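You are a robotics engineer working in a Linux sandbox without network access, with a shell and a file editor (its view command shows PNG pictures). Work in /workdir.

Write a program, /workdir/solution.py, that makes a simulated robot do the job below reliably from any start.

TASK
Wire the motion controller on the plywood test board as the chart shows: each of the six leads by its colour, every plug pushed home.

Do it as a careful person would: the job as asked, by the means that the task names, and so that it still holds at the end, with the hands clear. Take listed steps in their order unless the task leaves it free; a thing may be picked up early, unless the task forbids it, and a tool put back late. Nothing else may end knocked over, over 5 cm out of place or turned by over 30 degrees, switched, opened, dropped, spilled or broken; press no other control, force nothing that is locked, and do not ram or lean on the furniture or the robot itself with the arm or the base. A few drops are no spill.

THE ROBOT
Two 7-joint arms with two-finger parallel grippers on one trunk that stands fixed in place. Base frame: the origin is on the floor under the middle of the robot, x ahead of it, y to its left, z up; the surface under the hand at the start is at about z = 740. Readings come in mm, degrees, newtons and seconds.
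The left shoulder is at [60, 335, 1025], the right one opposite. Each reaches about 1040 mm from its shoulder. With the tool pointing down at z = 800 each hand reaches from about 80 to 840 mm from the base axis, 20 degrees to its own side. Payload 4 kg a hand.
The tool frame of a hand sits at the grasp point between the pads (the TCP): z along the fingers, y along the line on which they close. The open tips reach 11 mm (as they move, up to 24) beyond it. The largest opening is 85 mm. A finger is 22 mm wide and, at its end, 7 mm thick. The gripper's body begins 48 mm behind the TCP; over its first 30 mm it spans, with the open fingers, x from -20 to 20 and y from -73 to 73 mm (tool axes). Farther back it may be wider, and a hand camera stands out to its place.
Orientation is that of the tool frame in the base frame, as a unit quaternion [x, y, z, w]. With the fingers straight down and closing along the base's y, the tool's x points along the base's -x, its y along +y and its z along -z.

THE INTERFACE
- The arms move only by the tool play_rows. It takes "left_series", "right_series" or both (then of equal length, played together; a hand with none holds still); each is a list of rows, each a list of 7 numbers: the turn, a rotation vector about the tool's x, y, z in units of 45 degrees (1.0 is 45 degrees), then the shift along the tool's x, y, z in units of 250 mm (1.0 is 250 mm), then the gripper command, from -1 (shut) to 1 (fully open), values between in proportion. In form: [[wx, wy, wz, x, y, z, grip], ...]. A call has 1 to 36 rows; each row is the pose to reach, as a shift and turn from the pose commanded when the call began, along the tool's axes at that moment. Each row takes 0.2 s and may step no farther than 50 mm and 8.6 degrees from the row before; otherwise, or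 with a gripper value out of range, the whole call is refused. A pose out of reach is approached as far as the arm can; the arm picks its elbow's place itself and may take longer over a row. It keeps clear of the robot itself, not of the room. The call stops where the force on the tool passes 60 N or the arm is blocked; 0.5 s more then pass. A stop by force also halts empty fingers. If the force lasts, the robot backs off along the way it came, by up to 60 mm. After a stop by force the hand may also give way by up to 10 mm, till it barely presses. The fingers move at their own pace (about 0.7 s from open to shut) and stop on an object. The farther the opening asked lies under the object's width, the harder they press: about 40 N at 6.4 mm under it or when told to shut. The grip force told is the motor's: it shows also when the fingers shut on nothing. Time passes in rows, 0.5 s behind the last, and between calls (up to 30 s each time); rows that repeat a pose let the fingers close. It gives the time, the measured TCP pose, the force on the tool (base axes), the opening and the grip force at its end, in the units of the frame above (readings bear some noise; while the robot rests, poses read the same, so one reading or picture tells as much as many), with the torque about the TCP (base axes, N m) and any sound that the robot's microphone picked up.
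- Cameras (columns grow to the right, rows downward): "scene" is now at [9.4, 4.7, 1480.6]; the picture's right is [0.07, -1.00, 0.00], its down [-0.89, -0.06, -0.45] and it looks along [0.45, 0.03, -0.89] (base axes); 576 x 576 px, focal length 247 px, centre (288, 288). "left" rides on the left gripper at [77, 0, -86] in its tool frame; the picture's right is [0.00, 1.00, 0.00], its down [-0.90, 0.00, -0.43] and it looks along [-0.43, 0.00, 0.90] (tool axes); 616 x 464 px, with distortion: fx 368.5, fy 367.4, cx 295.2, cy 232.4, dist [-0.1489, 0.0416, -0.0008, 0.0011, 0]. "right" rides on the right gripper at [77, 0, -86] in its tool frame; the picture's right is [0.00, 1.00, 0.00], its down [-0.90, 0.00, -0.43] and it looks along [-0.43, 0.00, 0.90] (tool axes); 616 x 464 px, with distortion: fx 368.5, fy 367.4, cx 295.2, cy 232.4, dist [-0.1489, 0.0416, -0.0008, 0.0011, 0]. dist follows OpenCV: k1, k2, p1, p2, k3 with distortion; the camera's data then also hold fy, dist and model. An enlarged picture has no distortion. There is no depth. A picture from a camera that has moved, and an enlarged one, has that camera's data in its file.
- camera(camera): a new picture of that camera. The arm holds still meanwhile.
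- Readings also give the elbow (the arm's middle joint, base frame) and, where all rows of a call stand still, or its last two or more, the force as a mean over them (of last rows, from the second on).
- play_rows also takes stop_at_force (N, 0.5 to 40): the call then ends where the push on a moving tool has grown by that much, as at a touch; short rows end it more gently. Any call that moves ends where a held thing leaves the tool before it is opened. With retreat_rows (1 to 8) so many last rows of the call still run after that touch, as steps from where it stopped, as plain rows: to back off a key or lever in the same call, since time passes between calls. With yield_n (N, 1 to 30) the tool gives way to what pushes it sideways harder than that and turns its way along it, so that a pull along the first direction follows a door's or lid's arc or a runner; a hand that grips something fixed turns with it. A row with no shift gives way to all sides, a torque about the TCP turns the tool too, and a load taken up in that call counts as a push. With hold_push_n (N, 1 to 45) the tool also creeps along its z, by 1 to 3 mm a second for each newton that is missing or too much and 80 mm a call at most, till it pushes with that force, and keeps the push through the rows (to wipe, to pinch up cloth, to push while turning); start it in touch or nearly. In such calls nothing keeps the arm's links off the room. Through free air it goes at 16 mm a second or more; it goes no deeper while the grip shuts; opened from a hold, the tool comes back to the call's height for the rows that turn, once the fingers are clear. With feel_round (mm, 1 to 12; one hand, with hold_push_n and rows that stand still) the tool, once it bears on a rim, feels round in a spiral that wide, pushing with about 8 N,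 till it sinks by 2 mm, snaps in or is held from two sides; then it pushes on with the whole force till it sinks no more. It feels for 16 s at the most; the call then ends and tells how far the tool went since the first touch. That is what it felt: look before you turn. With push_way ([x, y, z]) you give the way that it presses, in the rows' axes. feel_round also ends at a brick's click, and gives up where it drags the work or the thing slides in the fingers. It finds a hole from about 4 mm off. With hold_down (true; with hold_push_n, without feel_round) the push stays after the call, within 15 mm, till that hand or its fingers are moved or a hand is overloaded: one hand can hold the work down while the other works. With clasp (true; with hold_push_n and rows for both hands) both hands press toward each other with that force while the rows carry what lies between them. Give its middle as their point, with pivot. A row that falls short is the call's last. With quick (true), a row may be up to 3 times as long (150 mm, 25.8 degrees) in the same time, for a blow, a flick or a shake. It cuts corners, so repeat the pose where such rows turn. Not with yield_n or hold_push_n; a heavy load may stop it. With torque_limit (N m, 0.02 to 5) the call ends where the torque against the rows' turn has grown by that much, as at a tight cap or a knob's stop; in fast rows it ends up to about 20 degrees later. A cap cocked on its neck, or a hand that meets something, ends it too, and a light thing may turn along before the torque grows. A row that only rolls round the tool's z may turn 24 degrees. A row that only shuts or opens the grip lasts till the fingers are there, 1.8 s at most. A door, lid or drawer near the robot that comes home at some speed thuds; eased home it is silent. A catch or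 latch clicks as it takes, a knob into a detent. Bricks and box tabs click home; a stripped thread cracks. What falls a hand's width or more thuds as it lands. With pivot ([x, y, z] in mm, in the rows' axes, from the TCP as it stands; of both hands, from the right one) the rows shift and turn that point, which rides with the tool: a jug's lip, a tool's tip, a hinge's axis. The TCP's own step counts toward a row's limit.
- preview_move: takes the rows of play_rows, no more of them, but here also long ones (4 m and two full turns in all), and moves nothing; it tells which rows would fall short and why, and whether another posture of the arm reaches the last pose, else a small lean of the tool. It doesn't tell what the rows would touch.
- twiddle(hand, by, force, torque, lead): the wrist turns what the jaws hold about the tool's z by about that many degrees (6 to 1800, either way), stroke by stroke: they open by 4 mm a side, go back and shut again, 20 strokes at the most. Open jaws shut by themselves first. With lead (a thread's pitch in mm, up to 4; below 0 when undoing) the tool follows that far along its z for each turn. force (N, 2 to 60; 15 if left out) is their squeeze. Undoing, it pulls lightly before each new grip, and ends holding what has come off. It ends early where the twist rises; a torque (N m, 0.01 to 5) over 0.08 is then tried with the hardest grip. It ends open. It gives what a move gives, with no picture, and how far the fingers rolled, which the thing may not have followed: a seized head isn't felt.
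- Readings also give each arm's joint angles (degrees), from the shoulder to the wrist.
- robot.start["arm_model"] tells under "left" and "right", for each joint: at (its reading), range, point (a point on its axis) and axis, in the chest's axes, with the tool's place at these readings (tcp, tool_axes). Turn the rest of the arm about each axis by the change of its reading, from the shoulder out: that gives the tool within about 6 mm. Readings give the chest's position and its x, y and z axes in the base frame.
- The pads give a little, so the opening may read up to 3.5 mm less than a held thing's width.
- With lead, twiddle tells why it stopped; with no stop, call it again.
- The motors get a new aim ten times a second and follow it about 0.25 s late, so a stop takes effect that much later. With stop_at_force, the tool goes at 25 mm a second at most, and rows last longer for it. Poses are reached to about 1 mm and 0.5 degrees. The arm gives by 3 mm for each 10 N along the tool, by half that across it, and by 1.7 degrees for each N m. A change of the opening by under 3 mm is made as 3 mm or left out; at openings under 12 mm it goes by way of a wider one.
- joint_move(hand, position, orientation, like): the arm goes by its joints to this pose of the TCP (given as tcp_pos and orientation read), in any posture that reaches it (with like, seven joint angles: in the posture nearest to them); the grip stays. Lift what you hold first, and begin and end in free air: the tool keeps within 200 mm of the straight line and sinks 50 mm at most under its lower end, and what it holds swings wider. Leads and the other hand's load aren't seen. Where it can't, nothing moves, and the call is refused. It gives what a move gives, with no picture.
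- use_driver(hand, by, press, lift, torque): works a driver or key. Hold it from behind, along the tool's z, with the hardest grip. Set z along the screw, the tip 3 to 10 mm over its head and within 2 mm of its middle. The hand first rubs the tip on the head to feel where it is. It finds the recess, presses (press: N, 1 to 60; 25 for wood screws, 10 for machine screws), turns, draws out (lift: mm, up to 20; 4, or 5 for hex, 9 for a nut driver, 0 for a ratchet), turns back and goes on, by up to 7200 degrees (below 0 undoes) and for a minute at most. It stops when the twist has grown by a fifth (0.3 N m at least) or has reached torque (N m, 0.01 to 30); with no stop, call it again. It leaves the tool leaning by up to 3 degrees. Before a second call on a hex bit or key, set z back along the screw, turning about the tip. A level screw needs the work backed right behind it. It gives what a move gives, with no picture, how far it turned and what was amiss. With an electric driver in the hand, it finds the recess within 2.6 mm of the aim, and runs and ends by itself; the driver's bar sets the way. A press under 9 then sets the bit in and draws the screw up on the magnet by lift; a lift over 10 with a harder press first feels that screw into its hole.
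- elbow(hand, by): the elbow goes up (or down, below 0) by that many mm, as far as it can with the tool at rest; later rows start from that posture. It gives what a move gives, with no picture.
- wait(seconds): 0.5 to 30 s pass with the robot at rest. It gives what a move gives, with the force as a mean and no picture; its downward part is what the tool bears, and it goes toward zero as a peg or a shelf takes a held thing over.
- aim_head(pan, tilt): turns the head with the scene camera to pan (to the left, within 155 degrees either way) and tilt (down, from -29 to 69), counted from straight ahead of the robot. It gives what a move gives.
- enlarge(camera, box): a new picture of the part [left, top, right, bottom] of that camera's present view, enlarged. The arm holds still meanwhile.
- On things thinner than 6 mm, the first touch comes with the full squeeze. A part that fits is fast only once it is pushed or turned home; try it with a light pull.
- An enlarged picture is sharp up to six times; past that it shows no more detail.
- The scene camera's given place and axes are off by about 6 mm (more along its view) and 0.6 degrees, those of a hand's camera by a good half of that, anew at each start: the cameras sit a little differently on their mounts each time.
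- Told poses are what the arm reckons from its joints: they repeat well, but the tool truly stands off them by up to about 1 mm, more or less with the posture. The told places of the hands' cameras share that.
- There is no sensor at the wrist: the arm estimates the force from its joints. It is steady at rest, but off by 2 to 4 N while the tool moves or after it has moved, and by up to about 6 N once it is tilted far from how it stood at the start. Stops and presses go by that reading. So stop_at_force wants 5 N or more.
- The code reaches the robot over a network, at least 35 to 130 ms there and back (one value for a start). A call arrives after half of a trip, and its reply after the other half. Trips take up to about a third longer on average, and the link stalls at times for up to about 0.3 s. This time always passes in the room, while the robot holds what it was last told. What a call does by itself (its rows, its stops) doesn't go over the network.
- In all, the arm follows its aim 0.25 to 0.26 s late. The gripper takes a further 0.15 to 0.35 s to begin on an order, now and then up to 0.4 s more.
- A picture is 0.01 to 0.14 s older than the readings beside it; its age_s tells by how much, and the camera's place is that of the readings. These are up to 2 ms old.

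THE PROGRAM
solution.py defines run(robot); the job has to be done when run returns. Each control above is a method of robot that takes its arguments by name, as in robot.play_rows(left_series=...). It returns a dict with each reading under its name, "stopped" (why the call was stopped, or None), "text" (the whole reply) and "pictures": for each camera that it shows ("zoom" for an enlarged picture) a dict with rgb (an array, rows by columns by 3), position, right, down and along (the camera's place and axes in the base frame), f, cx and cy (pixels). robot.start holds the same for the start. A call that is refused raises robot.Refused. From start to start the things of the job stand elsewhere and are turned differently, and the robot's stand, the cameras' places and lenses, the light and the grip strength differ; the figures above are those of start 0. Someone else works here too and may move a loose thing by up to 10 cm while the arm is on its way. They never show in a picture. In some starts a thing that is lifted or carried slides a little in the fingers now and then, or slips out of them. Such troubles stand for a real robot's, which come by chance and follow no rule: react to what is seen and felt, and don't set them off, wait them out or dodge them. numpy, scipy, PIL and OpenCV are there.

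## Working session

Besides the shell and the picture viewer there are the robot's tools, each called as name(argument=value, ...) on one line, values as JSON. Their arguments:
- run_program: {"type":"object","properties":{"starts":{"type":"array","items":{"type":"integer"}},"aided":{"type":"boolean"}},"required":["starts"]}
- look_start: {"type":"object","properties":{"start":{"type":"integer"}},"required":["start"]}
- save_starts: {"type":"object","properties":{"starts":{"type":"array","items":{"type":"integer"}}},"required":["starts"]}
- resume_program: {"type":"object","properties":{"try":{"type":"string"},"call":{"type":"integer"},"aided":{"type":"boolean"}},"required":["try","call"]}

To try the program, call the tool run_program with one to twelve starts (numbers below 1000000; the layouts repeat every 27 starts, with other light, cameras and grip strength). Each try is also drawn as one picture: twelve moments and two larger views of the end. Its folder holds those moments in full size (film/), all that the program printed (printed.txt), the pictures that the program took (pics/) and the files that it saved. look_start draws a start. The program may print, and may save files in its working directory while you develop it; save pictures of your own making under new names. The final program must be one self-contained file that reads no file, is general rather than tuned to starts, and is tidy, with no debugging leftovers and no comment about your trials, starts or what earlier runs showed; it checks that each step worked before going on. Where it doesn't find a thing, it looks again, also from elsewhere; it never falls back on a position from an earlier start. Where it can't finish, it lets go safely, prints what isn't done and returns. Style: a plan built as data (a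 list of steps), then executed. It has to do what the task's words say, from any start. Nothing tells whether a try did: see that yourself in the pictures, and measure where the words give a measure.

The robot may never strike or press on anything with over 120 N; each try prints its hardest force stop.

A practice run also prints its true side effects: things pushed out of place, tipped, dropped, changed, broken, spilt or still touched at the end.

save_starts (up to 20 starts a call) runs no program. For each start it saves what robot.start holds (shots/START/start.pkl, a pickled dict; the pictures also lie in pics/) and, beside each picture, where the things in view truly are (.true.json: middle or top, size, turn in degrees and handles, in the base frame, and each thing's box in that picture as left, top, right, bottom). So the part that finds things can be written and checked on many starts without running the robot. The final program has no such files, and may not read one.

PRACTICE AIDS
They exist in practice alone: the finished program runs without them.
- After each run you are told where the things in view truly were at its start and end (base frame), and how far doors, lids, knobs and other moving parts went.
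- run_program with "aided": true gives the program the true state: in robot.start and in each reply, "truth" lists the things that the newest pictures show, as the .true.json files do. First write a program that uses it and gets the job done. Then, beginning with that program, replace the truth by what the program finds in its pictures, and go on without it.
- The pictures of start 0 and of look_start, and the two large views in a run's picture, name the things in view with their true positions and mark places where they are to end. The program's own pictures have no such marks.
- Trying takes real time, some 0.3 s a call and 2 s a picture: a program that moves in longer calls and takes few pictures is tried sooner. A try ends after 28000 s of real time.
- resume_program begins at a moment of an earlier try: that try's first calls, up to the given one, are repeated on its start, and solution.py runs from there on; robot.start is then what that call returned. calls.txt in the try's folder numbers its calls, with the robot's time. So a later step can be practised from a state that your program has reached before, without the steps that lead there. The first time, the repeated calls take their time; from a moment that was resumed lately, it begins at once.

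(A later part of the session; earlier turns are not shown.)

```bash
cd /workdir && cat src/a_base.py src/b_motion.py
```

```text
"""Wire the motion controller on the test board as its chart shows.

A lead is lifted by one plug so that the other hangs straight down.  Each hand
then takes one hanging plug in a grasp fit for pushing, and both plugs are
steered into their sockets by the hand cameras and pushed until they snap home.
Lengths are in mm, angles in degrees, forces in newtons.
"""
import math
from collections import namedtuple
from contextlib import suppress
from dataclasses import dataclass
from itertools import cycle

import cv2
import numpy as np
from scipy.spatial.transform import Rotation

AHEAD, LEFT, UP = np.eye(3)


class Setback(Exception):
    """A step did not have the effect that it should have."""


# ---------------------------------------------------------------- geometry

def unit(v):
    return np.asarray(v, float) / np.linalg.norm(v)


def level(v):
    """The horizontal direction of a vector."""
    return unit([v[0], v[1], 0.0])


def bearing(v):
    """The angle of a vector about the vertical."""
    return math.degrees(math.atan2(v[1], v[0]))


def wrapped(angle):
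    return (angle + 180) % 360 - 180


def turn(vector):
    """The rotation matrix of a rotation vector in degrees."""
    return Rotation.from_rotvec(vector, degrees=True).as_matrix()


def turn_vector(matrix):
    return Rotation.from_matrix(matrix).as_rotvec(degrees=True)


def leaning(side, angle=0.0):
    """Tool axes with the camera on the given side and the wrist leant toward it."""
    side, a = level(side), math.radians(angle)
    x = side * math.cos(a) - UP * math.sin(a)
    z = -side * math.sin(a) - UP * math.cos(a)
    return np.column_stack([x, np.cross(z, x), z])


def tilt_and_yaw(axes):
    """Split tool axes into a yaw about the vertical and the tilt that follows it."""
    hinge = np.cross(-UP, axes[:, 2])
    size = np.linalg.norm(hinge)
    tilt = hinge / max(size, 1e-9) * math.degrees(math.atan2(size, -axes[2, 2]))
    return tilt, bearing(turn(-tilt) @ axes[:, 0])


def from_tilt_and_yaw(tilt, yaw):
    return turn(tilt) @ turn(UP * yaw) @ leaning(AHEAD)


# ---------------------------------------------------------------- the arms

WRIST_BACK = 310.0          # from the TCP back to the wrist joint
WRIST_REACH = 255.0, 705.0  # usable distances from the shoulder to the wrist
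OPEN, SHUT = 85.0, 0.0
ROWS_PER_CALL = 36
DEGREES_PER_ROW = 8.0
OVERSTRAIN = 1e4
ROWS_PER_SWING = 6          # the period of a hanging lead

# The grasp for pushing: the tool leans against the plug, so that the cord leaves past the gripper's back.
LEAN = 35.0
GRASPED_FRONT = np.array([6.45, 0.0, 32.0])          # the plug's front in the tool's axes


def crowding(poses, other):
    """By how much a hand, on its way through poses, comes too near the other's wrist and the forearm above it."""
    spine = np.array([[0, 0, 0], [77, 0, -86], [0, 0, -150], [0, 0, -WRIST_BACK]])
    points = np.vstack([place + spine @ axes.T for place, axes in poses])
    forearm = other.place - WRIST_BACK * other.axes[:, 2] + np.outer(np.arange(0, 301, 50), UP)
    return max(0.0, 140 - np.linalg.norm(points[:, None] - forearm, axis=2).min())


class Chain:
    """The joint model of one arm."""

    def __init__(self, start, hand):
        model = start['arm_model'][hand]
        chest = np.array(start['chest axes'], float).T
        origin = np.array(start['chest position'], float)
        self.at = np.array(model['at'], float)
        self.low, self.high = np.array(model['range'], float).T
        self.points = np.array(model['point']) @ chest.T + origin
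        self.axes = np.array([unit(a) for a in model['axis']]) @ chest.T
        self.tcp = chest @ model['tcp'] + origin
        self.tool = Rotation.from_matrix(chest @ np.array(model['tool_axes']).T).as_matrix()
        self.shoulder = self.points[1]

    def forward(self, angles):
        """The TCP, the tool axes, and the joints' points and axes."""
        spin, shift, points, axes = np.eye(3), np.zeros(3), [], []
        for own, point, axis in zip(turn(self.axes * (angles - self.at)[:, None]), self.points, self.axes):
            points.append(spin @ point + shift)
            axes.append(spin @ axis)
            shift = shift + spin @ (point - own @ point)
            spin = spin @ own
        return spin @ self.tcp + shift, spin @ self.tool, np.array(points), np.array(axes)

    def inverse(self, place, axes, angles):
        """The posture nearest to the given one that has this pose, or None."""
        for _ in range(40):
            tcp, tool, points, hinges = self.forward(angles)
            error = np.r_[(place - tcp) / 200, np.radians(turn_vector(axes @ tool.T))]
            if np.linalg.norm(error) < 2e-3:
                return angles
            jacobian = np.vstack([np.cross(hinges, tcp - points).T / 200, hinges.T])
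            step = np.degrees(jacobian.T @ np.linalg.solve(jacobian @ jacobian.T + 2e-3 * np.eye(6), error))
            angles = angles + step * min(1.0, 20 / np.abs(step).max())
        return None

    def reaches(self, place, axes):
        """Whether the tool can have a pose, with neither the elbow nor the wrist at the end of its range."""
        direction = axes[:, 2]
        to_wrist = place - WRIST_BACK * direction - self.shoulder
        span, (upper, fore) = np.linalg.norm(to_wrist), np.linalg.norm(np.diff(self.points[1::2], axis=0), axis=1)
        if not WRIST_REACH[0] < span < WRIST_REACH[1]:
            return False
        bend = math.acos(to_wrist @ direction / span) - math.acos((span ** 2 + fore ** 2 - upper ** 2) / (2 * span * fore))
        return math.degrees(bend) < self.high[5] - 4

    def room(self, angles):
        """How far each joint is from the end of its range."""
        return np.minimum(angles - self.low, self.high - angles)

    def elbow_up(self, place, axes):
        """The posture for this pose with the elbow on top and no joint flipped, or None."""
        to_wrist = place - WRIST_BACK * axes[:, 2] - self.shoulder
        first = bearing(to_wrist) * np.sign(self.axes[0, 2])
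        found = [self.inverse(place, axes, np.array([first, 30, 0, 85, 0, 65, roll], float))
                 for roll in (-120, 0, 120)]
        found = [q for q in found if q is not None and q[5] > 0 and self.room(q).min() > 0]
        return max(found, key=lambda q: self.forward(q)[2][3, 2]) if found else None

    def strain(self, poses, angles):
        """How awkward it is to follow the poses from this posture; past OVERSTRAIN, the joints may not do it."""
        side, cost = np.sign(self.shoulder[1]), 0.0
        for place, axes in poses:
            following = self.inverse(place, axes, angles)
            if following is None:
                return OVERSTRAIN * len(poses)
            points, room = self.forward(following)[2], self.room(following)
            elbow_out = side * points[3, 1] - max(side * self.shoulder[1], side * points[5, 1])
            cost += (1 + (np.abs(following - angles).max() / 10) ** 2 + np.maximum(0, 12 - room).sum()
                     + max(0.0, elbow_out - 40) + 10 * (following[5] < 5) + OVERSTRAIN * (room.min() < 0))
            angles = following
        return cost


class Arm:
    """One arm, with the pose that it was last told to have."""

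    def __init__(self, cell, hand):
        self.cell, self.hand = cell, hand
        self.chain = Chain(cell.robot.start, hand)
        self.outward = LEFT * np.sign(self.chain.shoulder[1])
        self.side = LEFT if hand == 'left' else -AHEAD          # to which it leans when it pushes a plug
        self.opening = min(self.width, OPEN)
        self.camera_shift = np.zeros(3)
        self.held = None
        self.take_measured_pose()

    def reading(self, name):
        return np.array(self.cell.readings[f'{self.hand}_{name}'], float)

    @property
    def width(self):
        return float(self.reading('grip_width'))

    @property
    def measured(self):
        return self.reading('tcp_pos'), Rotation.from_quat(self.reading('orientation')).as_matrix()

    @property
    def front(self):
        """The front of a plug that it holds for pushing."""
        place, axes = self.measured
        return place + axes @ GRASPED_FRONT

    @property
    def is_turned_away(self):
        """Whether it holds a plug for pushing, but with the camera to another side than its own."""
        return self.held.fit and self.held.axes[:, 0] @ self.side < 0.5

    def is_at(self, place, axes, distance, angle):
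        """Whether the tool is within so many mm and degrees of a pose."""
        own = Pose(*self.measured)
        return np.linalg.norm(own.place - place) <= distance and np.linalg.norm(turn_vector(own.axes @ axes.T)) <= angle

    def take_measured_pose(self):
        self.place, self.axes = self.measured

    def within_reach(self, place, axes):
        """The axes, leant toward the shoulder or away from it as far as it takes to reach the place."""
        hinge = np.cross(level(place - self.chain.shoulder), UP)
        for angle in sorted(range(-20, 80, 2), key=abs):
            leant = turn(hinge * angle) @ axes
            if self.chain.reaches(place, leant):
                return leant
        raise Setback(f'the {self.hand} hand cannot reach {np.round(place)}')

    def routes(self, place, axes, step, rows):
        """Straight ways to a pose: yawing either way round, leant throughout or upright in between.

        With a lead in hand, the speed rises and falls over one period of its swing, which leaves it still.
        """
        ramp = ROWS_PER_SWING if self.held else 1
        (tilt0, yaw0), (tilt1, yaw1) = tilt_and_yaw(self.axes), tilt_and_yaw(axes)
        short = wrapped(yaw1 - yaw0)
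        for yaw in (short, short - math.copysign(360, short)):
            first, last = np.r_[tilt0, yaw0], np.r_[tilt1, yaw0 + yaw]
            for corners in ([first, last], [first, first * [0, 0, 0, 1], last * [0, 0, 0, 1], last]):
                corners = np.array(corners)
                legs = np.diff(corners, axis=0)
                tilts, yaws = np.linalg.norm(legs[:, :3], axis=1), np.abs(legs[:, 3])
                marks = np.r_[0, np.cumsum(np.sqrt(tilts ** 2 + tilts * yaws + yaws ** 2) + 1e-6)]
                count = math.ceil(max(1, rows - ramp + 1, marks[-1] / DEGREES_PER_ROW,
                                      np.linalg.norm(place - self.place) / step))
                shares = np.cumsum(np.convolve(np.ones(count), np.ones(ramp))) / (count * ramp)
                angles = np.column_stack([np.interp(shares * marks[-1], marks, c) for c in corners.T])
                yield [(self.place + (place - self.place) * s, from_tilt_and_yaw(a[:3], a[3]))
                       for s, a in zip(shares, angles)]

    def route(self, place, axes, step, rows=1):
        """The easiest straight way to a pose, and its strain; with little yaw, the plain one if it will do at all."""
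        angles, best, least = self.reading('joint angles'), None, math.inf
        little_yaw = abs(wrapped(tilt_and_yaw(axes)[1] - tilt_and_yaw(self.axes)[1])) < 60
        for poses in self.routes(place, axes, step, rows):
            cost = self.chain.strain(poses, angles)
            if cost < least:
                best, least = poses, cost
            if least < (OVERSTRAIN if little_yaw else 3 * len(poses)):
                break
        return best, least

    def rows(self, poses):
        return [[*(turn_vector(self.axes.T @ axes) / 45).tolist(), *(self.axes.T @ (place - self.place) / 250).tolist(),
                 2 * self.opening / OPEN - 1] for place, axes in poses]

    def move(self, place=None, axes=None, step=40.0, **options):
        place = self.place if place is None else place
        return self.cell.move({self: (place, self.axes if axes is None else axes)}, step, **options)

    def go(self, place, axes, step):
        """Go through free air to a pose: straight if the joints allow it."""
        if self.route(place, axes, step)[1] < OVERSTRAIN:
            self.move(place, axes, step)
        else:
            self.swing_to(place, axes)

    def grip(self, opening):
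        self.opening = opening
        return self.cell.play({self: [(self.place, self.axes)] * 2})

    def swing_to(self, place, axes):
        """Go to a pose by the joints, ending with the elbow on top."""
        posture = self.chain.elbow_up(place, axes)
        if posture is None:
            raise Setback(f'the {self.hand} arm has no posture for {np.round(place)}')
        self.cell.call('joint_move', hand=self.hand, position=place.tolist(),
                       orientation=Rotation.from_matrix(axes).as_quat().tolist(), like=posture.tolist())
        self.take_measured_pose()

    def look(self, at=None, field=None):
        """A picture from this hand, or an enlarged one that shows `field` mm around a point."""
        return self.cell.look(self.hand, at, field, self.measured[1] @ self.camera_shift)


class Cell:
    """The robot: its two arms, its cameras and its latest readings."""

    def __init__(self, robot):
        self.robot, self.readings = robot, robot.start
        self.left, self.right = self.arms = Arm(self, 'left'), Arm(self, 'right')
        self.table_colour = {}

    def other(self, arm):
        return self.right if arm is self.left else self.left

    def call(self, tool, **arguments):
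        try:
            self.readings = getattr(self.robot, tool)(**arguments)
        except self.robot.Refused as refusal:
            raise Setback(f'{tool} was refused: {refusal}') from None
        return self.readings

    def play(self, series, **options):
        """Play equally long lists of poses, one for each arm that moves, till they end or are stopped."""
        length = len(next(iter(series.values())))
        size = math.ceil(length / math.ceil(length / ROWS_PER_CALL))
        for first in range(0, length, size):
            part = {arm: poses[first:first + size] for arm, poses in series.items()}
            reply = self.call('play_rows', **{f'{arm.hand}_series': arm.rows(p) for arm, p in part.items()}, **options)
            for arm, poses in part.items():
                arm.place, arm.axes = poses[-1]
                if reply['stopped'] or not arm.is_at(*poses[-1], 3, 2):
                    arm.take_measured_pose()
            if reply['stopped']:
                break
        return reply

    def move(self, goals, step=40.0, **options):
        """Move one arm or both in straight lines; only a stop that was asked for is in order."""
        for _ in range(2):
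            series = {arm: arm.route(*goal, step)[0] for arm, goal in goals.items()}
            while min(map(len, series.values())) < (rows := max(map(len, series.values()))):
                series = {arm: poses if len(poses) == rows else arm.route(*goals[arm], step, rows)[0]
                          for arm, poses in series.items()}
            reply = self.play(series, **options)
            if 'stop_at_force' in options:
                return reply
            if reply['stopped']:
                raise Setback(reply['stopped'])
            short = [arm for arm, goal in goals.items() if not arm.is_at(*goal, 3, 2)]
            if not short:
                return reply
        if not all(arm.is_at(*goals[arm], 8, 5) for arm in short):
            raise Setback(f'the {short[0].hand} hand fell short of {np.round(goals[short[0]][0])}')
        return reply

    def look(self, camera, at=None, field=None, shift=np.zeros(3)):
        if at is None:
            return Picture(self.robot.camera(camera=camera)['pictures'][camera], shift, self.table_colour.get(camera))
        view = self.view(camera, shift)
        size = np.array(view.size, float)
        half = size / 2 * np.clip(field * view.scale(at) / size[1], 1 / 6, 1)
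        middle = np.clip(view.project(at), half, size - half)
        reply = self.robot.enlarge(camera=camera, box=np.r_[middle - half, middle + half].tolist())
        return Picture(reply['pictures']['zoom'], shift, self.table_colour.get(camera))

    def view(self, camera, shift):
        """Where a camera now is, reckoned from its first picture without taking another."""
        if camera == 'scene':
            return self.overview
        start, (place, axes) = self.robot.start, getattr(self, camera).measured
        moved = axes @ Rotation.from_quat(start[camera + '_orientation']).as_matrix().T
        data = dict(start['pictures'][camera])
        data['position'] = place + moved @ (np.array(data['position']) - start[camera + '_tcp_pos'])
        data.update({name: moved @ data[name] for name in ('right', 'down', 'along')})
        return Picture(data, shift)
```

```bash
cd /workdir && sed -n 1,400p src/e_job.py
```

```text
# ---------------------------------------------------------------- the job

TABLE_Z = 740.0             # about; the survey of the board tells it more closely
TABLE_HALF_SIZE = np.array([350, 540])      # of the part round the board in which a hand has room
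PUSH = 20.0
HANGING_HEIGHT = 50.0       # of a hanging plug's front over the table
CARRYING_HEIGHT = 230.0     # of a held plug's front over the table
SHOWING_TILT = 22.0         # of a held plug, so that its cord falls on the side of the other hand
LEAD_LENGTH = 355.0         # from the grasp on one plug to the front of the other, as it hangs
TRAVEL_HEIGHT = 260.0       # over the table: clear of the leads that are plugged in
FINGER_THICKNESS = 7.8
PARKS = {'left': np.array([480.0, 420.0, 1060.0]), 'right': np.array([480.0, -290.0, 1060.0])}

# While the device's plug goes in, the other is held so far from it, and no lower than this, that the cord stays off the hands.
TRAILING, TRAILING_HEIGHT = np.array([-173.0, -100.0, 0.0]), 170.0

# The least and the most tilt of a hanging plug that a hand follows: close over the table, and high up.
LOW_TILTS, HIGH_TILTS = ((-15, -18, 0), (28, 2, 0)), ((-60, -55, 0), (60, 2, 0))
TRUNK_FRONT = 130.0         # which a wrist has to stay ahead of


@dataclass
class Hold:
    """What a hand holds, and how the other end of the lead hangs from it."""
    axes: np.ndarray            # of the tool while it shows the hanging plug
    drop: np.ndarray            # from the TCP to the hanging plug's front
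    length: float = LEAD_LENGTH
    unbending: float = 0.0      # by which the tool leans outward to bend back the kink that the grasp makes
    lean: float = LEAN          # of the tool against the plug
    fit: bool = False           # for pushing
    in_socket: bool = False


def pushing_hold(arm, side, lean):
    """The hold of a hand that has a plug in the grasp for pushing, with its camera toward a side."""
    axes = turn(np.cross(arm.outward, UP) * SHOWING_TILT) @ leaning(side, lean)
    return Hold(axes, axes @ GRASPED_FRONT - 60 * arm.outward - 283 * UP, lean=lean, fit=True)


# A way to take a lying plug: by its body or by its cord so far behind; with a drag, to get it clear of its neighbours first.
Grasp = namedtuple('Grasp', 'merit place cord opening behind drag', defaults=(30.0, 0.0, 0.0))


class Job:
    """The steps of the job.  Each does only what is still missing, so that it can be taken again."""

    def __init__(self, robot):
        self.cell = Cell(robot)
        self.arms = self.cell.arms
        self.board = None
        self.seated = set()             # the sockets that have their plugs
        self.checked = set()            # of these, the ones seen so since a lead was last handled
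        self.visited = []               # the places of the lying plugs to which a hand has gone
        self.tried = []                 # the grasps for which the fingers have gone down
        self.sides = cycle((LEFT, -AHEAD, -LEFT, AHEAD))        # from which to slide a plug to a hidden socket

    # ---- places

    @property
    def table_z(self):
        return self.board.place[2] - BOARD_HEIGHT

    @property
    def station(self):
        """The bare spot of the table, in front of the board, over which leads are hung."""
        return self.board.place - 150 * AHEAD - BOARD_HEIGHT * UP

    def socket(self, name):
        return Pose(self.board.place + self.board.axes @ SOCKETS[name], self.board.axes)

    def is_wired(self, lead):
        return {lead.controller, lead.device} <= self.seated

    def is_half_wired(self, lead):
        """Whether the device has its plug, and the other is ready to be pushed."""
        held = self.cell.right.held
        return lead.device in self.seated and bool(held and held.fit)

    def socket_for(self, arm, lead):
        return lead.device if arm is self.cell.left else lead.controller

    def kind_for(self, arm, lead):
        """The plug's kind with its x toward the side to which the arm leans."""
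        kind = lead.kind
        return kind._replace(width=kind.height, height=kind.width) if arm is self.cell.left else kind

    def over_table(self, place, height):
        return np.array([place[0], place[1], self.table_z + height])

    def on_bare_table(self, points):
        offset = points[..., :2] - self.board.place[:2]
        return (np.all(np.abs(offset) < TABLE_HALF_SIZE, axis=-1)
                & ~np.all(np.abs(offset - BOARD_MIDDLE) < BOARD_HALF_SIZE, axis=-1))

    # ---- ways

    def rise(self, arm, height=TRAVEL_HEIGHT):
        if arm.place[2] < self.table_z + height - 1:
            place = self.over_table(arm.place, height)
            arm.move(place, arm.within_reach(place, arm.axes))

    def travel(self, arm, place, axes):
        """Take an empty hand up, over and down to a pose."""
        self.rise(arm)
        above = self.over_table(place, max(TRAVEL_HEIGHT, place[2] - self.table_z))
        arm.go(above, arm.within_reach(above, axes), 45)
        if above[2] > place[2]:
            arm.move(place, axes)

    def back_out(self, arm):
        """Open a hand and draw it back along its fingers."""
        arm.held = None
        if arm.opening < 30:
            arm.grip(30)
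        if arm.place[2] < self.table_z + 150:
            arm.move(arm.place - 120 * arm.axes[:, 2], step=20)

    def withdraw(self, arm):
        """Take a hand empty out of the other's way and out of the head's view."""
        park = PARKS[arm.hand]
        if arm.is_at(park, leaning(LEFT), 5, 3):
            return
        if self.board:
            with suppress(Setback):
                self.back_out(arm)
                self.rise(arm)
                arm.go(park, leaning(LEFT), 45)
        try:
            arm.swing_to(park, leaning(LEFT))
        except Setback:
            if not arm.is_at(park, leaning(LEFT), 20, 10):
                raise

    def park(self):
        for arm in self.arms:
            self.withdraw(arm)

    # ---- getting to know the place

    def find_board(self):
        self.park()
        for pan, tilt in ((4, 52), (30, 52), (-25, 52), (4, 66)):
            self.cell.call('aim_head', pan=pan, tilt=tilt)
            picture = self.cell.overview = self.cell.look('scene')
            picture.table_colour = picture.colour_at((np.array([400, 50, TABLE_Z]) + grid((60, 4), (250, 4), (0, 1)))[None])
            self.cell.table_colour['scene'] = picture.table_colour
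            board, sureness = spot_board(picture, TABLE_Z)
            if sureness > 0.55:
                self.board = board
                return
        raise Setback('the board is not to be seen')

    def calibrate(self, hand):
        """Learn the table's colour in a hand's camera, and from the fingertips where that camera truly sits."""
        arm = getattr(self.cell, hand)
        for offset in (0, 50, -50):
            self.travel(arm, self.station + offset * LEFT + 90 * UP, leaning(LEFT))
            arm.grip(30)
            arm.camera_shift, tool = np.zeros(3), Pose(*arm.measured)
            picture = arm.look(tool.place + 18 * tool.axes[:, 2], 45)
            between = tool.place + (grid((12, 2), (6, 2), (0, 1)) + [0, 0, 20]) @ tool.axes.T
            picture.table_colour = self.cell.table_colour[hand] = picture.colour_at(between[None])
            seen, support = fit_fingers(picture, tool, arm.width)
            if support > 0.6:
                arm.camera_shift = (tool.place - seen.place) @ tool.axes
                break
        else:
            raise Setback(f'the {hand} camera does not show the fingertips')
        self.travel(arm, PARKS[hand], leaning(LEFT))

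    def survey(self):
        """Fix the board's pose from the holes of its sockets."""
        arm = self.cell.right
        arm.grip(OPEN)
        for offset in ((-70, 0, 130), (-80, 25, 160), (-60, -25, 150)):
            self.travel(arm, self.board.place + offset, leaning(arm.side, LEAN))
            board, support = fit_board([arm.look()], self.board)
            if support > 0.7:
                self.board = board
                return
        raise Setback('the sockets are not where the board should have them')

    # ---- picking a lead off the table

    def plugs_before(self, arm, picture, lead, middle, radius):
        """The plugs of a lead that a hand's picture shows round a place, ahead of the fingers."""
        def allowed(points):
            return ((np.linalg.norm((points - middle)[..., :2], axis=-1) < radius) & self.on_bare_table(points)
                    & (picture.project(points)[..., 1] < fingers))

        fingers = picture.project(arm.place + arm.axes @ [FINGER_HALF_WIDTH + 1, 0, FINGER_TIP])[1]
        return spot_plugs(picture, lead, self.table_z, allowed)

    def searches(self, lead):
        """The plugs of a lead in one part of the table after another: as the head sees them, and then the hands."""
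        for offset in ((20, 260), (20, -260), (-200, 0), (-150, 400), (-150, -400), (250, 400), (250, -400)):
            picture = self.cell.look('scene', self.over_table(self.board.place + [*offset, 0], 0), 520)
            yield spot_plugs(picture, lead, self.table_z, self.on_bare_table)
        for arm, asides in zip(self.arms, ((210, 420, 0), (-340, -160))):
            for aside in asides:
                place = self.over_table(self.board.place + [-40, aside, 0], 340)
                self.travel(arm, place, arm.within_reach(place, leaning(LEFT)))
                for ahead in (-110, 160):
                    middle = self.over_table(place + [ahead, 40, 0], 0)
                    yield self.plugs_before(arm, arm.look(middle, 300), lead, middle, 300)
            self.withdraw(arm)

    def find_lead(self, lead):
        """Where the plugs of a lead lie or, if no view is sure of that, where they may lie."""
        self.park()
        found = []
        for plugs in self.searches(lead):
            if plugs and plugs[0][0] > 0.7:
                found = plugs
                break
            found += plugs
        self.park()
        if not found:
            raise Setback(f'the {lead.colour} lead is not to be seen')
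        return [plug for _, plug in found]

    def picking_axes(self, arm, place, cord):
        """The tool nearly upright, its camera over the nose, and leant away from the chart if that is near."""
        lean = np.interp(place[0] - self.board.place[0], [110, 170], [0, 8])
        return arm.within_reach(place, turn(LEFT * -lean) @ leaning(-cord))

    def grasps(self, picture, lead, plug):
        """The ways to take a lying plug, with their merits."""
        like = picture.likeness(lead.colour)
        free = picture.likeness('table') - like
        plug, _ = fit_outline([(picture, like)], plug_outline(lead.kind), plug, [5, 0.3, 5, 3, 10, 0.1], (3, 2, 1.5, 1))
        across, cord = level(plug.axes[:, 0]), -level(plug.axes[:, 2])

        def strip(place, offsets, reach):
            return place + offsets[:, None] * across + np.arange(-reach, reach + 0.1)[:, None, None] * cord

        def blocked(place, side, near, far):
            points = strip(place, side * np.arange(near, far, 0.7), FINGER_HALF_WIDTH + 1)
            return 1 - (picture.sample(free, points) * picture.shows(points) > 0.3).mean()

        for behind, half, height, merit in ((0, lead.kind.width / 2, 6, 1.0), (40, 2, 2, 0.5), (60, 2, 2, 0.4)):
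            place = self.over_table(centre_of(plug) + behind * cord, height)
            if behind:
                offsets = np.arange(-8, 8.1, 0.5)
                profile = picture.sample(like, strip(place, offsets, 6)).mean(0)
                profile = np.convolve(profile, np.ones(7) / 7, 'same') - np.abs(offsets) / 50
                if profile.max() < 0.4:
                    continue
                place = place + offsets[profile.argmax()] * across
            (room, gap), (other_room, other_gap) = (
                max((gap / 60 - 4 * blocked(place, side, half + 3, half + gap + FINGER_THICKNESS + 2), gap)
                    for gap in (2.5, 4, 7)) for side in (1, -1))
            yield Grasp(merit + room + other_room, place + (gap - other_gap) / 2 * across, cord,
                        2 * half + gap + other_gap, behind)
        for side in (1, -1):
            place = self.over_table(centre_of(plug), 6)
            yield Grasp(0.8 - 2 * blocked(place, side, 10, 40), place + 3 * side * across, cord, SHUT, drag=22 * side)

    def best_grasp(self, arm, lead, last):
        """The best grasp that the hand's camera shows round about the last one."""
        def merit(grasp):
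            repeats = sum(np.linalg.norm(grasp.place - tried.place) < 10 and bool(grasp.drag) == bool(tried.drag)
                          for tried in self.tried)
            far = max(0.0, grasp.place[0] - self.board.place[0] - 100) / 400
            return grasp.merit - 0.7 * repeats - far + 0.1 * (np.linalg.norm(grasp.place - last.place) < 10)

        picture = arm.look()
        grasps = [grasp._replace(merit=grasp.merit + min(0.0, score - 0.7))
                  for score, plug in self.plugs_before(arm, picture, lead, last.place, 160)
                  for grasp in self.grasps(picture, lead, plug)]
        if not grasps:
            raise Setback(f'the {lead.colour} lead is no longer where it was seen')
        return max(grasps, key=merit)

    def hover(self, arm, lead, grasp):
        """Bring the hand's camera over the best grasp near a given one, and tell which that is."""
        arm.opening = 30
        for _ in range(4):
            place = self.over_table(grasp.place + (25 - grasp.behind) * grasp.cord, 110)
            axes = self.picking_axes(arm, place, grasp.cord)
            if np.linalg.norm(place - arm.place) > 150:
                self.travel(arm, place, axes)
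            else:
                arm.go(place, axes, 40)
            last, grasp = grasp, self.best_grasp(arm, lead, grasp)
            if np.linalg.norm(grasp.place - last.place) < 50 and grasp.cord @ last.cord > 0.8:
                break
        self.tried.append(grasp)
        return grasp

    def feel_down(self, arm, grasp):
        """Lower the fingers for a grasp; tells how high over the table their tips come to rest."""
        axes = self.picking_axes(arm, grasp.place, grasp.cord)
        low = self.over_table(grasp.place, abs(axes[2, 1]) * (grasp.opening / 2 + FINGER_THICKNESS)) - FINGER_TIP * axes[:, 2]
        arm.opening = grasp.opening
        arm.move(low + 28 * UP, axes)
        arm.move(low + (-4 if grasp.behind else 2.5) * UP, step=4, stop_at_force=7)
        return arm.place[2] - low[2]

    def pick_up(self, lead):
        """Take one end of a lead off the table and lift it till the other end hangs."""
        if any(arm.held for arm in self.arms):
            return
        plug = min(self.find_lead(lead), key=lambda plug: (
            sum(np.linalg.norm(plug.place - place) < 20 for place in self.visited), plug.place[0]))
        self.visited.append(plug.place)
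        arm = self.cell.left if plug.place[1] > self.board.place[1] else self.cell.right
        grasp = Grasp(0, centre_of(plug), -level(plug.axes[:, 2]))
        for _ in range(4):
            grasp = self.hover(arm, lead, grasp)
            height = self.feel_down(arm, grasp)
            if grasp.drag and height > 8:
                way = np.cross(grasp.cord, UP) * grasp.drag
                self.press(arm, [(arm.place + share * way, arm.axes) for share in np.linspace(0, 1, 10)], 6)
            elif not grasp.drag and height < lead.kind.height - 3 and self.pinch(arm, lead, grasp):
                self.lift(arm)
                return
            arm.move(arm.place + 40 * UP, step=10)
        raise Setback(f'the fingers do not get round the {lead.colour} lead')

    def pinch(self, arm, lead, grasp):
        """Shut the fingers for a grasp; tells whether they hold what they should, and else opens them again."""
        if grasp.behind:
            arm.move(arm.place + UP)
        arm.grip(SHUT)
        least, most = (1.5, 6) if grasp.behind else (lead.kind.width - 2, 1.42 * lead.kind.height)
        if least < arm.width < most:
            length = LEAD_LENGTH - grasp.behind
            arm.held = Hold(leaning(arm.outward), -65 * arm.outward - length * UP, length, unbending=30)
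        else:
            arm.grip(max(grasp.opening, arm.width + 4))
        return bool(arm.held)

    def lift(self, arm, other_end=None):
        """Lift what a hand holds till the lead hangs clear, and bring it round the board's corner.

        Where its other end has fallen among the cords on the board, that is drawn up steeply.
        """
        if other_end is not None:
            above = self.over_table((arm.place + other_end) / 2, CARRYING_HEIGHT - arm.held.drop[2])
            arm.move(above, arm.within_reach(above, arm.axes), 25)
        self.rise(arm, (HANGING_HEIGHT + 25 if self.on_bare_table(arm.place) else CARRYING_HEIGHT) - arm.held.drop[2])
        if arm.place[0] > self.station[0] + 60:
            corner = np.array([self.station[0], arm.place[1], arm.place[2]])
            arm.move(corner, arm.within_reach(corner, leaning(arm.axes[:, 0])), 25)

    # ---- getting both plugs into the grasp for pushing

    def showing_pose(self, holder, front, yaw=None):
        """The holder's pose at which the other plug of its lead hangs at a place; with a yaw, upright and so turned."""
        axes, drop = holder.held.axes, holder.held.drop
        if yaw is not None:
            axes, drop = turn(UP * yaw) @ leaning(axes[:, 0]), turn(UP * yaw) @ drop
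        return front - drop, holder.within_reach(front - drop, axes)

    def taking_pose(self, plug, back=0.0, aside=0.0):
        """The tool's pose that has a plug in the grasp for pushing, or so far short of it and to the free side."""
        axes = plug.axes @ turn(LEFT * -LEAN)
        free = -np.sign(axes[:, 1] @ (AHEAD + LEFT)) * axes[:, 1]
        return plug.place - axes @ GRASPED_FRONT - back * axes[:, 2] + aside * free, axes

    def take_other_end(self, lead):
        """Let a hand that does not yet hold a plug fit for pushing take the hanging one."""
        holder = max(self.arms, key=lambda arm: (bool(arm.held and arm.held.fit), bool(arm.held)))
        taker = self.cell.other(holder)
        if taker.held and taker.held.fit or self.is_half_wired(lead):
            return
        if taker.held:
            self.hand_over(taker, holder)
        if holder.is_turned_away:
            self.turn_round(holder)
        if not (self.take_low(holder, taker, lead) or self.take_high(holder, taker, lead)):
            self.put_down(holder)
            raise Setback(f'the {lead.colour} plug does not hang so that it can be taken')

    def take_for_pushing(self, arm, lead, side, lean=LEAN):
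        """Shut the fingers on a plug; tells whether they have it by the right flanks, and else opens them again."""
        opening, across, other = arm.opening, self.kind_for(arm, lead).height, self.cell.other(arm)
        arm.grip(SHUT)
        if abs(arm.width - across) < 0.6 if lead.kind is BLOCK else across - 2.2 < arm.width < 19:
            arm.held = pushing_hold(arm, side, lean)
            if arm.is_turned_away and other.held:
                other.held.fit = False
        else:
            arm.grip(opening)
        return bool(arm.held)

    def turn_round(self, holder):
        """Turn a hand to its own side.  The wrist has to go the long way, so the lead must hang free meanwhile."""
        self.withdraw(self.cell.other(holder))
        for yaw in (0, 120, 240):
            holder.go(*self.showing_pose(holder, self.station + 1.5 * HANGING_HEIGHT * UP, yaw), 20)
        holder.held = pushing_hold(holder, holder.side, holder.held.lean)

    def hand_over(self, giver, holder):
        """Swing the lead end over end, so nearly straight that it catches on nothing, and let the giver's plug go."""
        chord, hinge = unit(holder.place - giver.place), np.cross(holder.outward, UP)
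        length, middle, unbending = giver.held.length, self.station + 240 * UP, hinge * giver.held.unbending
        for angle in (-45, 0, 45):
            half = turn(hinge * angle) @ holder.outward * (length - 40) / 2
```

```bash
cd /workdir && sed -n 400,800p src/e_job.py
```

```text
            half = turn(hinge * angle) @ holder.outward * (length - 40) / 2
            if unit(half)[2] > chord[2] - 0.2:
                self.cell.move({holder: (middle + half, holder.held.axes),
                                giver: (middle - half, turn(unbending * max(0, angle) / 60) @ giver.held.axes)})
                self.check_hold()
        place, axes = self.showing_pose(holder, self.station + HANGING_HEIGHT * UP)
        below = np.r_[self.station[:2], place[2] - length + 70] + 30 * giver.outward
        self.cell.move({holder: (place, axes), giver: (below, turn(unbending) @ giver.held.axes)})
        self.check_hold()
        giver.held = None
        giver.grip(50)
        giver.move(giver.place - 200 * giver.axes[:, 2], step=25)

    def look_when_still(self, arm, at, field):
        """An enlarged picture, taken once nothing in it moves any more."""
        for _ in range(10):
            self.cell.call('wait', seconds=5)
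            before = arm.look(at, field)
            self.cell.call('wait', seconds=0.5)
            picture = arm.look(at, field)
            if not picture.differs_from(before):
                break
        self.check_hold()
        return picture

    def views(self, arm, lead, poses, at, field, settle=False):
        """Enlarged pictures of a place from several poses, each with the likeness of its pixels to a lead."""
        pictures = []
        for pose in poses:
            arm.move(*pose, step=30)
            pictures.append(self.look_when_still(arm, at, field) if settle and not pictures else arm.look(at, field))
        return [(picture, picture.likeness(lead.colour)) for picture in pictures]

    def show(self, holder, taker, lead, square, poses, field, yaw=None):
        """Hang the plug at a place and look for it from the taker's poses; gives its pose, or None."""
        holder.go(*self.showing_pose(holder, square.place, yaw), 20)
        place, axes = poses[0]
        taker.opening = OPEN
        if not taker.is_at(place, axes, 160, 75):
            self.travel(taker, self.over_table(place + 230 * taker.outward, 300), axes)
        views = self.views(taker, lead, poses, centre_of(square), field, settle=True)
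        plug, support = spot_hanging(views, self.kind_for(taker, lead), square, 0.4 * field)
        drop = plug.place - holder.place
        if support < 0.4 or not (self.on_bare_table(plug.place) and np.hypot(*drop[:2]) < 140 and 200 < -drop[2] < 400):
            return None
        holder.held.drop = drop @ turn(UP * (yaw or 0))
        return plug

    def look_closely(self, taker, lead, plug, poses):
        """A hanging plug's exact pose, once for each flank that the taker may have toward its camera."""
        plug, support = fit_plug(self.views(taker, lead, poses, centre_of(plug), 70), self.kind_for(taker, lead), plug)
        return flanks(plug)[::2 if lead.kind is BLOCK else 1] if support > 0.4 else []

    def can_take(self, taker, plug, back, aside=0.0):
        place, axes = self.taking_pose(plug, back, aside)
        return taker.chain.reaches(place, axes) and place[0] - WRIST_BACK * axes[0, 2] > TRUNK_FRONT

    def take_low(self, holder, taker, lead):
        """Take the plug close over the station, if it hangs about straight and square; tells whether it did."""
        def squarest(plugs):
            plug = min(plugs, key=lambda plug: abs(roll_of(plug, taker.side)))
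            roll = roll_of(plug, taker.side)
            grasped = rolled(plug, roll - np.clip(roll, -25, 25))
            if (not misfit(grasped, LOW_TILTS) and (abs(roll) < 30 or lead.kind is not BLOCK)
                    and self.can_take(taker, followed(grasped, LOW_TILTS), 50)):
                return grasped
            return None

        square = upright(self.station + HANGING_HEIGHT * UP, taker.side)
        for _ in range(3):
            plug = self.show(holder, taker, lead, square, [self.taking_pose(square, 110, aside) for aside in (0, 80)], 200)
            if plug is None or misfit(plug, np.multiply(LOW_TILTS, 2)):
                return False
            if np.abs(plug.place - square.place - 10 * UP).max() < 30:
                break
        else:
            return False
        if not (grasped := squarest(flanks(plug))):
            return False
        facing = followed(grasped, (0, 0))
        asides = 55 if self.can_take(taker, facing, 50, 55) else -55, 0
        plugs = self.look_closely(taker, lead, plug, [self.taking_pose(facing, 50, aside) for aside in asides])
        grasped = plugs and squarest(plugs)
        return bool(grasped) and self.close_in(taker, lead, plugs[0], followed(grasped, LOW_TILTS), 50, taker.side)

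    def take_high(self, holder, taker, lead):
        """Hang the plug high up, turn it till the taker can follow its tilt, and take it; tells whether it did."""
        front, yaw = self.over_table([min(self.station[0], 430), 120 * holder.outward[1]], 130), 0.0
        looks = [leaning(taker.outward + math.tan(math.radians(angle)) * AHEAD, 50) for angle in (-20, 12, 45)]
        poses = [(front - axes @ [25, 0, 175], axes) for axes in looks]
        self.withdraw(taker)
        for _ in range(5):
            plug = self.show(holder, taker, lead, upright(front, taker.outward), poses, 260, yaw)
            if plug is None:
                return False
            if plugs := self.look_closely(taker, lead, plug, poses[::-1]):
                plug, change = self.easiest_turn(holder, taker, plugs, front, yaw)
                grasped = followed(plug, HIGH_TILTS)
                if (not change and np.linalg.norm(plug.place - front) < 40 and self.can_take(taker, grasped, 80)
                        and self.close_in(taker, lead, plug, grasped, 80, taker.outward)):
                    taker.move(taker.place + 90 * taker.outward + 80 * UP, leaning(taker.outward, LEAN), 20)
                    holder.move(axes=self.showing_pose(holder, front, 0.0)[1])
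                    self.check_hold()
                    return True
                yaw += change
            taker.move(taker.place - 80 * taker.axes[:, 2], step=25)
        return False

    def easiest_turn(self, holder, taker, plugs, front, yaw):
        """Of a hanging plug's poses, the easiest to take, and by how much the holder has to turn it first."""
        choices = []
        for plug in plugs:
            place, axes = self.taking_pose(followed(plug, HIGH_TILTS))
            exact = wrapped(bearing(taker.outward) - bearing(-axes[:, 2]))
            for change in (0,) if abs(exact) < 14 else (exact, exact - 9, exact + 9):
                poses, strain = holder.route(*self.showing_pose(holder, front, yaw + change), 20)
                taking = Pose(front + turn(UP * change) @ (place - plug.place), turn(UP * change) @ axes)
                cost = (10 * misfit(plug, HIGH_TILTS) + max(0.0, -tilt_of(plug)[1] - 25) + strain / 50
                        + crowding(poses[-1:], taking) + 10 * bool(change) + abs(change - exact) / 5)
                choices.append((cost, plug, change))
        return min(choices, key=lambda choice: choice[0])[1:]

    def close_in(self, taker, lead, plug, grasped, back, side):
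        """Set the open fingers round a plug, and shut them if it is seen between them; tells whether they hold it."""
        taker.move(*self.taking_pose(grasped, back), step=15)
        outline, shift = plug_outline(self.kind_for(taker, lead)), np.zeros(3)
        for _ in range(2):
            taker.move(*self.taking_pose(Pose(grasped.place + shift, grasped.axes)), step=15)
            picture = taker.look(centre_of(plug), 70)
            last, shift = shift, shift_to_edges(picture, outline(picture, plug))
            if np.linalg.norm(shift - last) < 2.5:
                nose = plug.axes[:, 2] @ taker.axes
                return self.take_for_pushing(taker, lead, side, math.degrees(math.atan2(nose[0], nose[2])))
            if np.linalg.norm(shift) > 7:
                break
        return False

    # ---- plugging in

    def pushing_pose(self, arm, lead, front):
        """The tool's pose that has its plug upright and square to the socket, with its front at a place."""
        yaw = 30 if arm is self.cell.left and lead.kind is not BLOCK else 0       # keeps the camera off the motors
        axes = leaning(turn(UP * yaw) @ self.board.axes @ arm.side, arm.held.lean if arm.held else LEAN)
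        return front - axes @ GRASPED_FRONT, axes

    def carry_to(self, lead, fronts):
        self.cell.move({arm: self.pushing_pose(arm, lead, front) for arm, front in fronts.items()}, 30)
        self.check_hold()

    def carry_both(self, lead, front):
        """Bring the front of the device's plug to a place, with the other plug trailing."""
        trailing = self.over_table(front + TRAILING, max(front[2] - self.table_z, TRAILING_HEIGHT))
        self.carry_to(lead, {self.cell.left: front, self.cell.right: trailing})

    def carry_to_station(self, lead):
        """Bring both plugs to one height, with the cord kept stretched away from the grippers' backs."""
        if self.is_half_wired(lead):
            return
        left, right = self.arms
        slope, middle = unit(left.front - right.front)[2], self.station + [20, 0, 200]
        if abs(slope) > 0.5:
            for angle, span in ((math.copysign(45, slope), 265), (0, 250)):
                half = turn(AHEAD * angle) @ LEFT * span / 2
                self.carry_to(lead, {left: middle + half, right: middle - half})
        self.carry_both(lead, self.station + [90, 50, CARRYING_HEIGHT])

    def carry_to_device(self, lead):
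        if self.is_half_wired(lead):
            return
        socket = self.socket(lead.device).place
        self.carry_both(lead, self.over_table(socket, CARRYING_HEIGHT))
        self.carry_both(lead, socket + (lead.kind.nose + 45) * UP)

    def carry_to_controller(self, lead):
        """Take the left hand away, and bring the other plug round the front, where no cords stand."""
        self.withdraw(self.cell.left)
        self.carry_to(lead, {self.cell.right: self.socket(lead.controller).place + [-65, 0, lead.kind.nose + 45]})

    def aim(self, arm, lead, shift):
        """Set a plug's nose just over its socket, and shift it along the pads.

        The socket is fixed by two pictures from different heights.  Where a cord hides it from all sides,
        the survey serves, and the nose comes in from a side to push that cord away.
        """
        socket, pictures = self.socket(self.socket_for(arm, lead)), []
        for count, (aside, height) in enumerate(((0, 45), (0, 16), (15, 30), (-15, 30))):
            if pictures and count >= 2:
                break
            self.carry_to(lead, {arm: socket.place + (lead.kind.nose + height) * UP + aside * arm.axes[:, 1]})
            picture = arm.look(socket.place, 50)
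            seen, support = fit_socket([*pictures, picture], socket, lead.kind.hole)
            if support > 0.62 and np.linalg.norm(seen.place - socket.place) < 6:
                socket, pictures = seen, [*pictures, picture]
        front = socket.place + (lead.kind.nose + 4) * UP + shift * level(arm.axes[:, 0])
        side = np.zeros(3) if pictures else 14 * next(self.sides)
        arm.held.in_socket = True
        touched = arm.move(*self.pushing_pose(arm, lead, front + side), step=2, stop_at_force=8)['stopped']
        if not (pictures or touched):
            for place in (front + side, front):
                arm.move(*self.pushing_pose(arm, lead, place - 2.5 * UP), step=2, stop_at_force=8)
        self.check_hold()
        if touched:
            arm.held.fit = False
            raise Setback(f'the plug has slid out too far in the {arm.hand} hand')
        return socket

    def press(self, arm, poses, force, **options):
        """Play poses while pressing straight down, and return what the robot tells of it."""
        reply = self.cell.play({arm: poses}, hold_push_n=force, push_way=(arm.axes.T @ -UP).tolist(), **options)
        arm.take_measured_pose()
        return reply['text']

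    def push_home(self, arm, lead, socket):
        """Feel a plug into its socket and push it; tells whether it has snapped home.

        One that binds is rocked, and a round one also twisted, which squeezes a cord out from under it.
        """
        told = self.press(arm, [(arm.place, arm.axes)] * 3, PUSH, feel_round=5)
        wiggles = [(arm.axes[:, 1], 7, -7), (arm.axes[:, 1], 13, -13)] + [(UP, 35, -5)] * (lead.kind is not BLOCK)
        for hinge, forth, back in wiggles:
            off = arm.front - socket.place
            if 'snap' in told or off[2] > lead.kind.nose - 2.5 or np.linalg.norm(off[:2]) > 12:
                break
            angles = np.interp(np.arange(35), [1, 8, 10, 24, 26, 33], [0, forth, forth, back, back, 0])
            told = self.press(arm, [(arm.place, turn(hinge * angle) @ arm.axes) for angle in angles], PUSH,
                              pivot=GRASPED_FRONT.tolist())
            told += self.press(arm, [(arm.place, arm.axes)] * 8, 2)
        return 'snap' in told

    def plug_in(self, lead, hand):
        """Push a plug home and let it go.  Its place along the pads is the least sure, so the search runs that way."""
        arm = getattr(self.cell, hand)
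        if self.socket_for(arm, lead) in self.seated:
            return
        for shift in (0, 4.5, -4.5):
            socket = self.aim(arm, lead, shift)
            if self.push_home(arm, lead, socket):
                self.seated.add(self.socket_for(arm, lead))
                self.back_out(arm)
                return
            self.unplug(arm)
        arm.held.fit = False
        raise Setback(f'the {lead.colour} plug does not go into {self.socket_for(arm, lead)}')

    def unplug(self, arm):
        arm.move(arm.place + 40 * UP, step=5)
        arm.held.in_socket = False

    def inspect(self, lead):
        """Look whether a lead's plugs are still in their sockets."""
        arm, names = self.cell.right, sorted({lead.controller, lead.device} & self.seated - self.checked)
        if not names:
            return
        between = np.mean([self.socket(name).place for name in names], axis=0)
        place, axes = np.array([self.board.place[0] - 85, between[1], self.table_z + 175]), leaning(arm.side, LEAN)
        arm.opening = OPEN
        if abs(arm.place[0] - place[0]) < 30 and arm.is_at(place, axes, 300, 10):
            arm.move(place, axes)
        else:
            self.travel(arm, place, axes)
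        for name in names:
            socket = self.socket(name)
            if is_empty(arm.look(socket.place + 10 * UP, 70), socket, lead):
                self.seated.remove(name)
            self.checked.add(name)
        if not self.seated.issuperset(names):
            raise Setback(f'the {lead.colour} lead has come out again')

    # ---- setbacks

    def check_hold(self):
        """Notice whatever has left the fingers, or has slid so far that they hold only its sleeve."""
        news = []
        for arm in self.arms:
            if arm.held and arm.width < 1.2:
                arm.held = None
                news.append(f'the lead has slipped from the {arm.hand} hand')
            elif arm.held and arm.width < 10 and arm.held.length == LEAD_LENGTH:
                arm.held.fit, arm.held.length = False, LEAD_LENGTH - 45
                news.append(f'the plug has slid in the {arm.hand} hand')
        if news:
            raise Setback(' and '.join(news))

    def gather(self, lead):
        """Undo what an earlier attempt has left: empty hands go away, and the lead comes back to the station."""
        self.checked.clear()
        with suppress(Setback):
            self.check_hold()
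        fallen = None
        for arm in self.arms:
            if not arm.held:
                fallen = fallen if self.on_bare_table(arm.place) else arm.place
                self.withdraw(arm)
            elif arm.held.in_socket:
                self.unplug(arm)
        if self.is_half_wired(lead):
            return
        for arm in self.arms:
            if self.socket_for(arm, lead) in self.seated:
                self.take_out(arm, lead)
        holders = [arm for arm in self.arms if arm.held]
        if len(holders) == 1:
            self.lift(holders[0], fallen)
        elif holders and self.cell.left.place[0] > self.station[0] + 120:
            self.cell.move({arm: (self.over_table(arm.place, CARRYING_HEIGHT + 30), arm.axes) for arm in holders}, 30)
            self.carry_to_station(lead)

    def take_out(self, arm, lead):
        """Take a plug out of its socket again."""
        name, other = self.socket_for(arm, lead), self.cell.other(arm)
        front = self.socket(name).place
        if other.held:
            self.carry_to(lead, {other: self.over_table(other.place - 65 * AHEAD, TRAILING_HEIGHT)})
            self.carry_to(lead, {other: self.over_table(front + TRAILING, TRAILING_HEIGHT)})
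        place, axes = self.pushing_pose(arm, lead, front)
        arm.opening = 30
        self.travel(arm, place - 100 * axes[:, 2], axes)
        arm.move(place, axes, step=5, stop_at_force=10)
        self.seated.remove(name)
        if not self.take_for_pushing(arm, lead, arm.side):
            raise Setback(f'the fingers find no plug in {name}')
        self.unplug(arm)

    def put_down(self, holder):
        """Lay a lead that hangs from one hand stretched out on the bare table, the cord trailing behind the gripper's back."""
        self.withdraw(self.cell.other(holder))
        self.lift(holder)
        line, yaw = self.station - 30 * AHEAD, bearing(LEFT) - bearing(holder.held.axes[:, 0])
        holder.go(*self.showing_pose(holder, line - 150 * LEFT + HANGING_HEIGHT * UP, yaw), 25)
        holder.move(line + 190 * LEFT + 45 * UP, turn(AHEAD * 30) @ leaning(LEFT), 20, stop_at_force=10)
        self.withdraw(holder)

    def give_up(self, lead):
        """Leave a lead on the table and the hands empty."""
        if self.is_half_wired(lead):
            self.cell.right.held.fit = False
        with suppress(Setback):
            self.gather(lead)
        holders = sorted((arm for arm in self.arms if arm.held), key=lambda arm: arm.place[2])
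        if holders:
            self.put_down(holders[-1])


# ---------------------------------------------------------------- the plan

# The steps of a stage are taken in their order; after a setback, the stage is taken again from its first step.
Stage = namedtuple('Stage', 'name lead steps')
ATTEMPTS = 4

SETTING_UP = Stage('finding the board', None, [('find_board',), ('calibrate', 'left'), ('calibrate', 'right'), ('survey',)])
WIRING = [Stage(f'the {lead.colour} lead from {lead.controller} to {lead.device}', lead,
                [('gather', lead), ('pick_up', lead), *[('take_other_end', lead)] * 3,
                 ('carry_to_station', lead), ('carry_to_device', lead), ('plug_in', lead, 'left'),
                 ('carry_to_controller', lead), ('plug_in', lead, 'right'), ('inspect', lead)]) for lead in CHART]
CHECKING = Stage('checking the leads', None, [('inspect', lead) for lead in reversed(CHART)])
CLEARING = Stage('clearing the hands', None, [('park',)])

# A lead that resists is put down and begun afresh at once; what is still missing after that has two more rounds.
PLAN = [SETTING_UP, *[stage for stage in WIRING for _ in range(2)], CHECKING, *WIRING, CHECKING, *WIRING, CLEARING]


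def carry_out(job, stage):
    """Take the steps of a stage, as often as it needs; tells whether they were done."""
    for _ in range(ATTEMPTS):
        if stage.lead and job.is_wired(stage.lead):
            return True
        try:
            for step, *arguments in stage.steps:
                getattr(job, step)(*arguments)
            return True
        except Setback as setback:
            print(f'Setback with {stage.name}: {setback}.')
    return False


def run(robot):
    job = Job(robot)
    for stage in PLAN:
        if not carry_out(job, stage):
            if stage is SETTING_UP:
                break
            if stage.lead:
                carry_out(job, stage._replace(steps=[('give_up', stage.lead)]))
    for stage in WIRING:
        if not job.is_wired(stage.lead):
            print(f'Not done: {stage.name}.')
```

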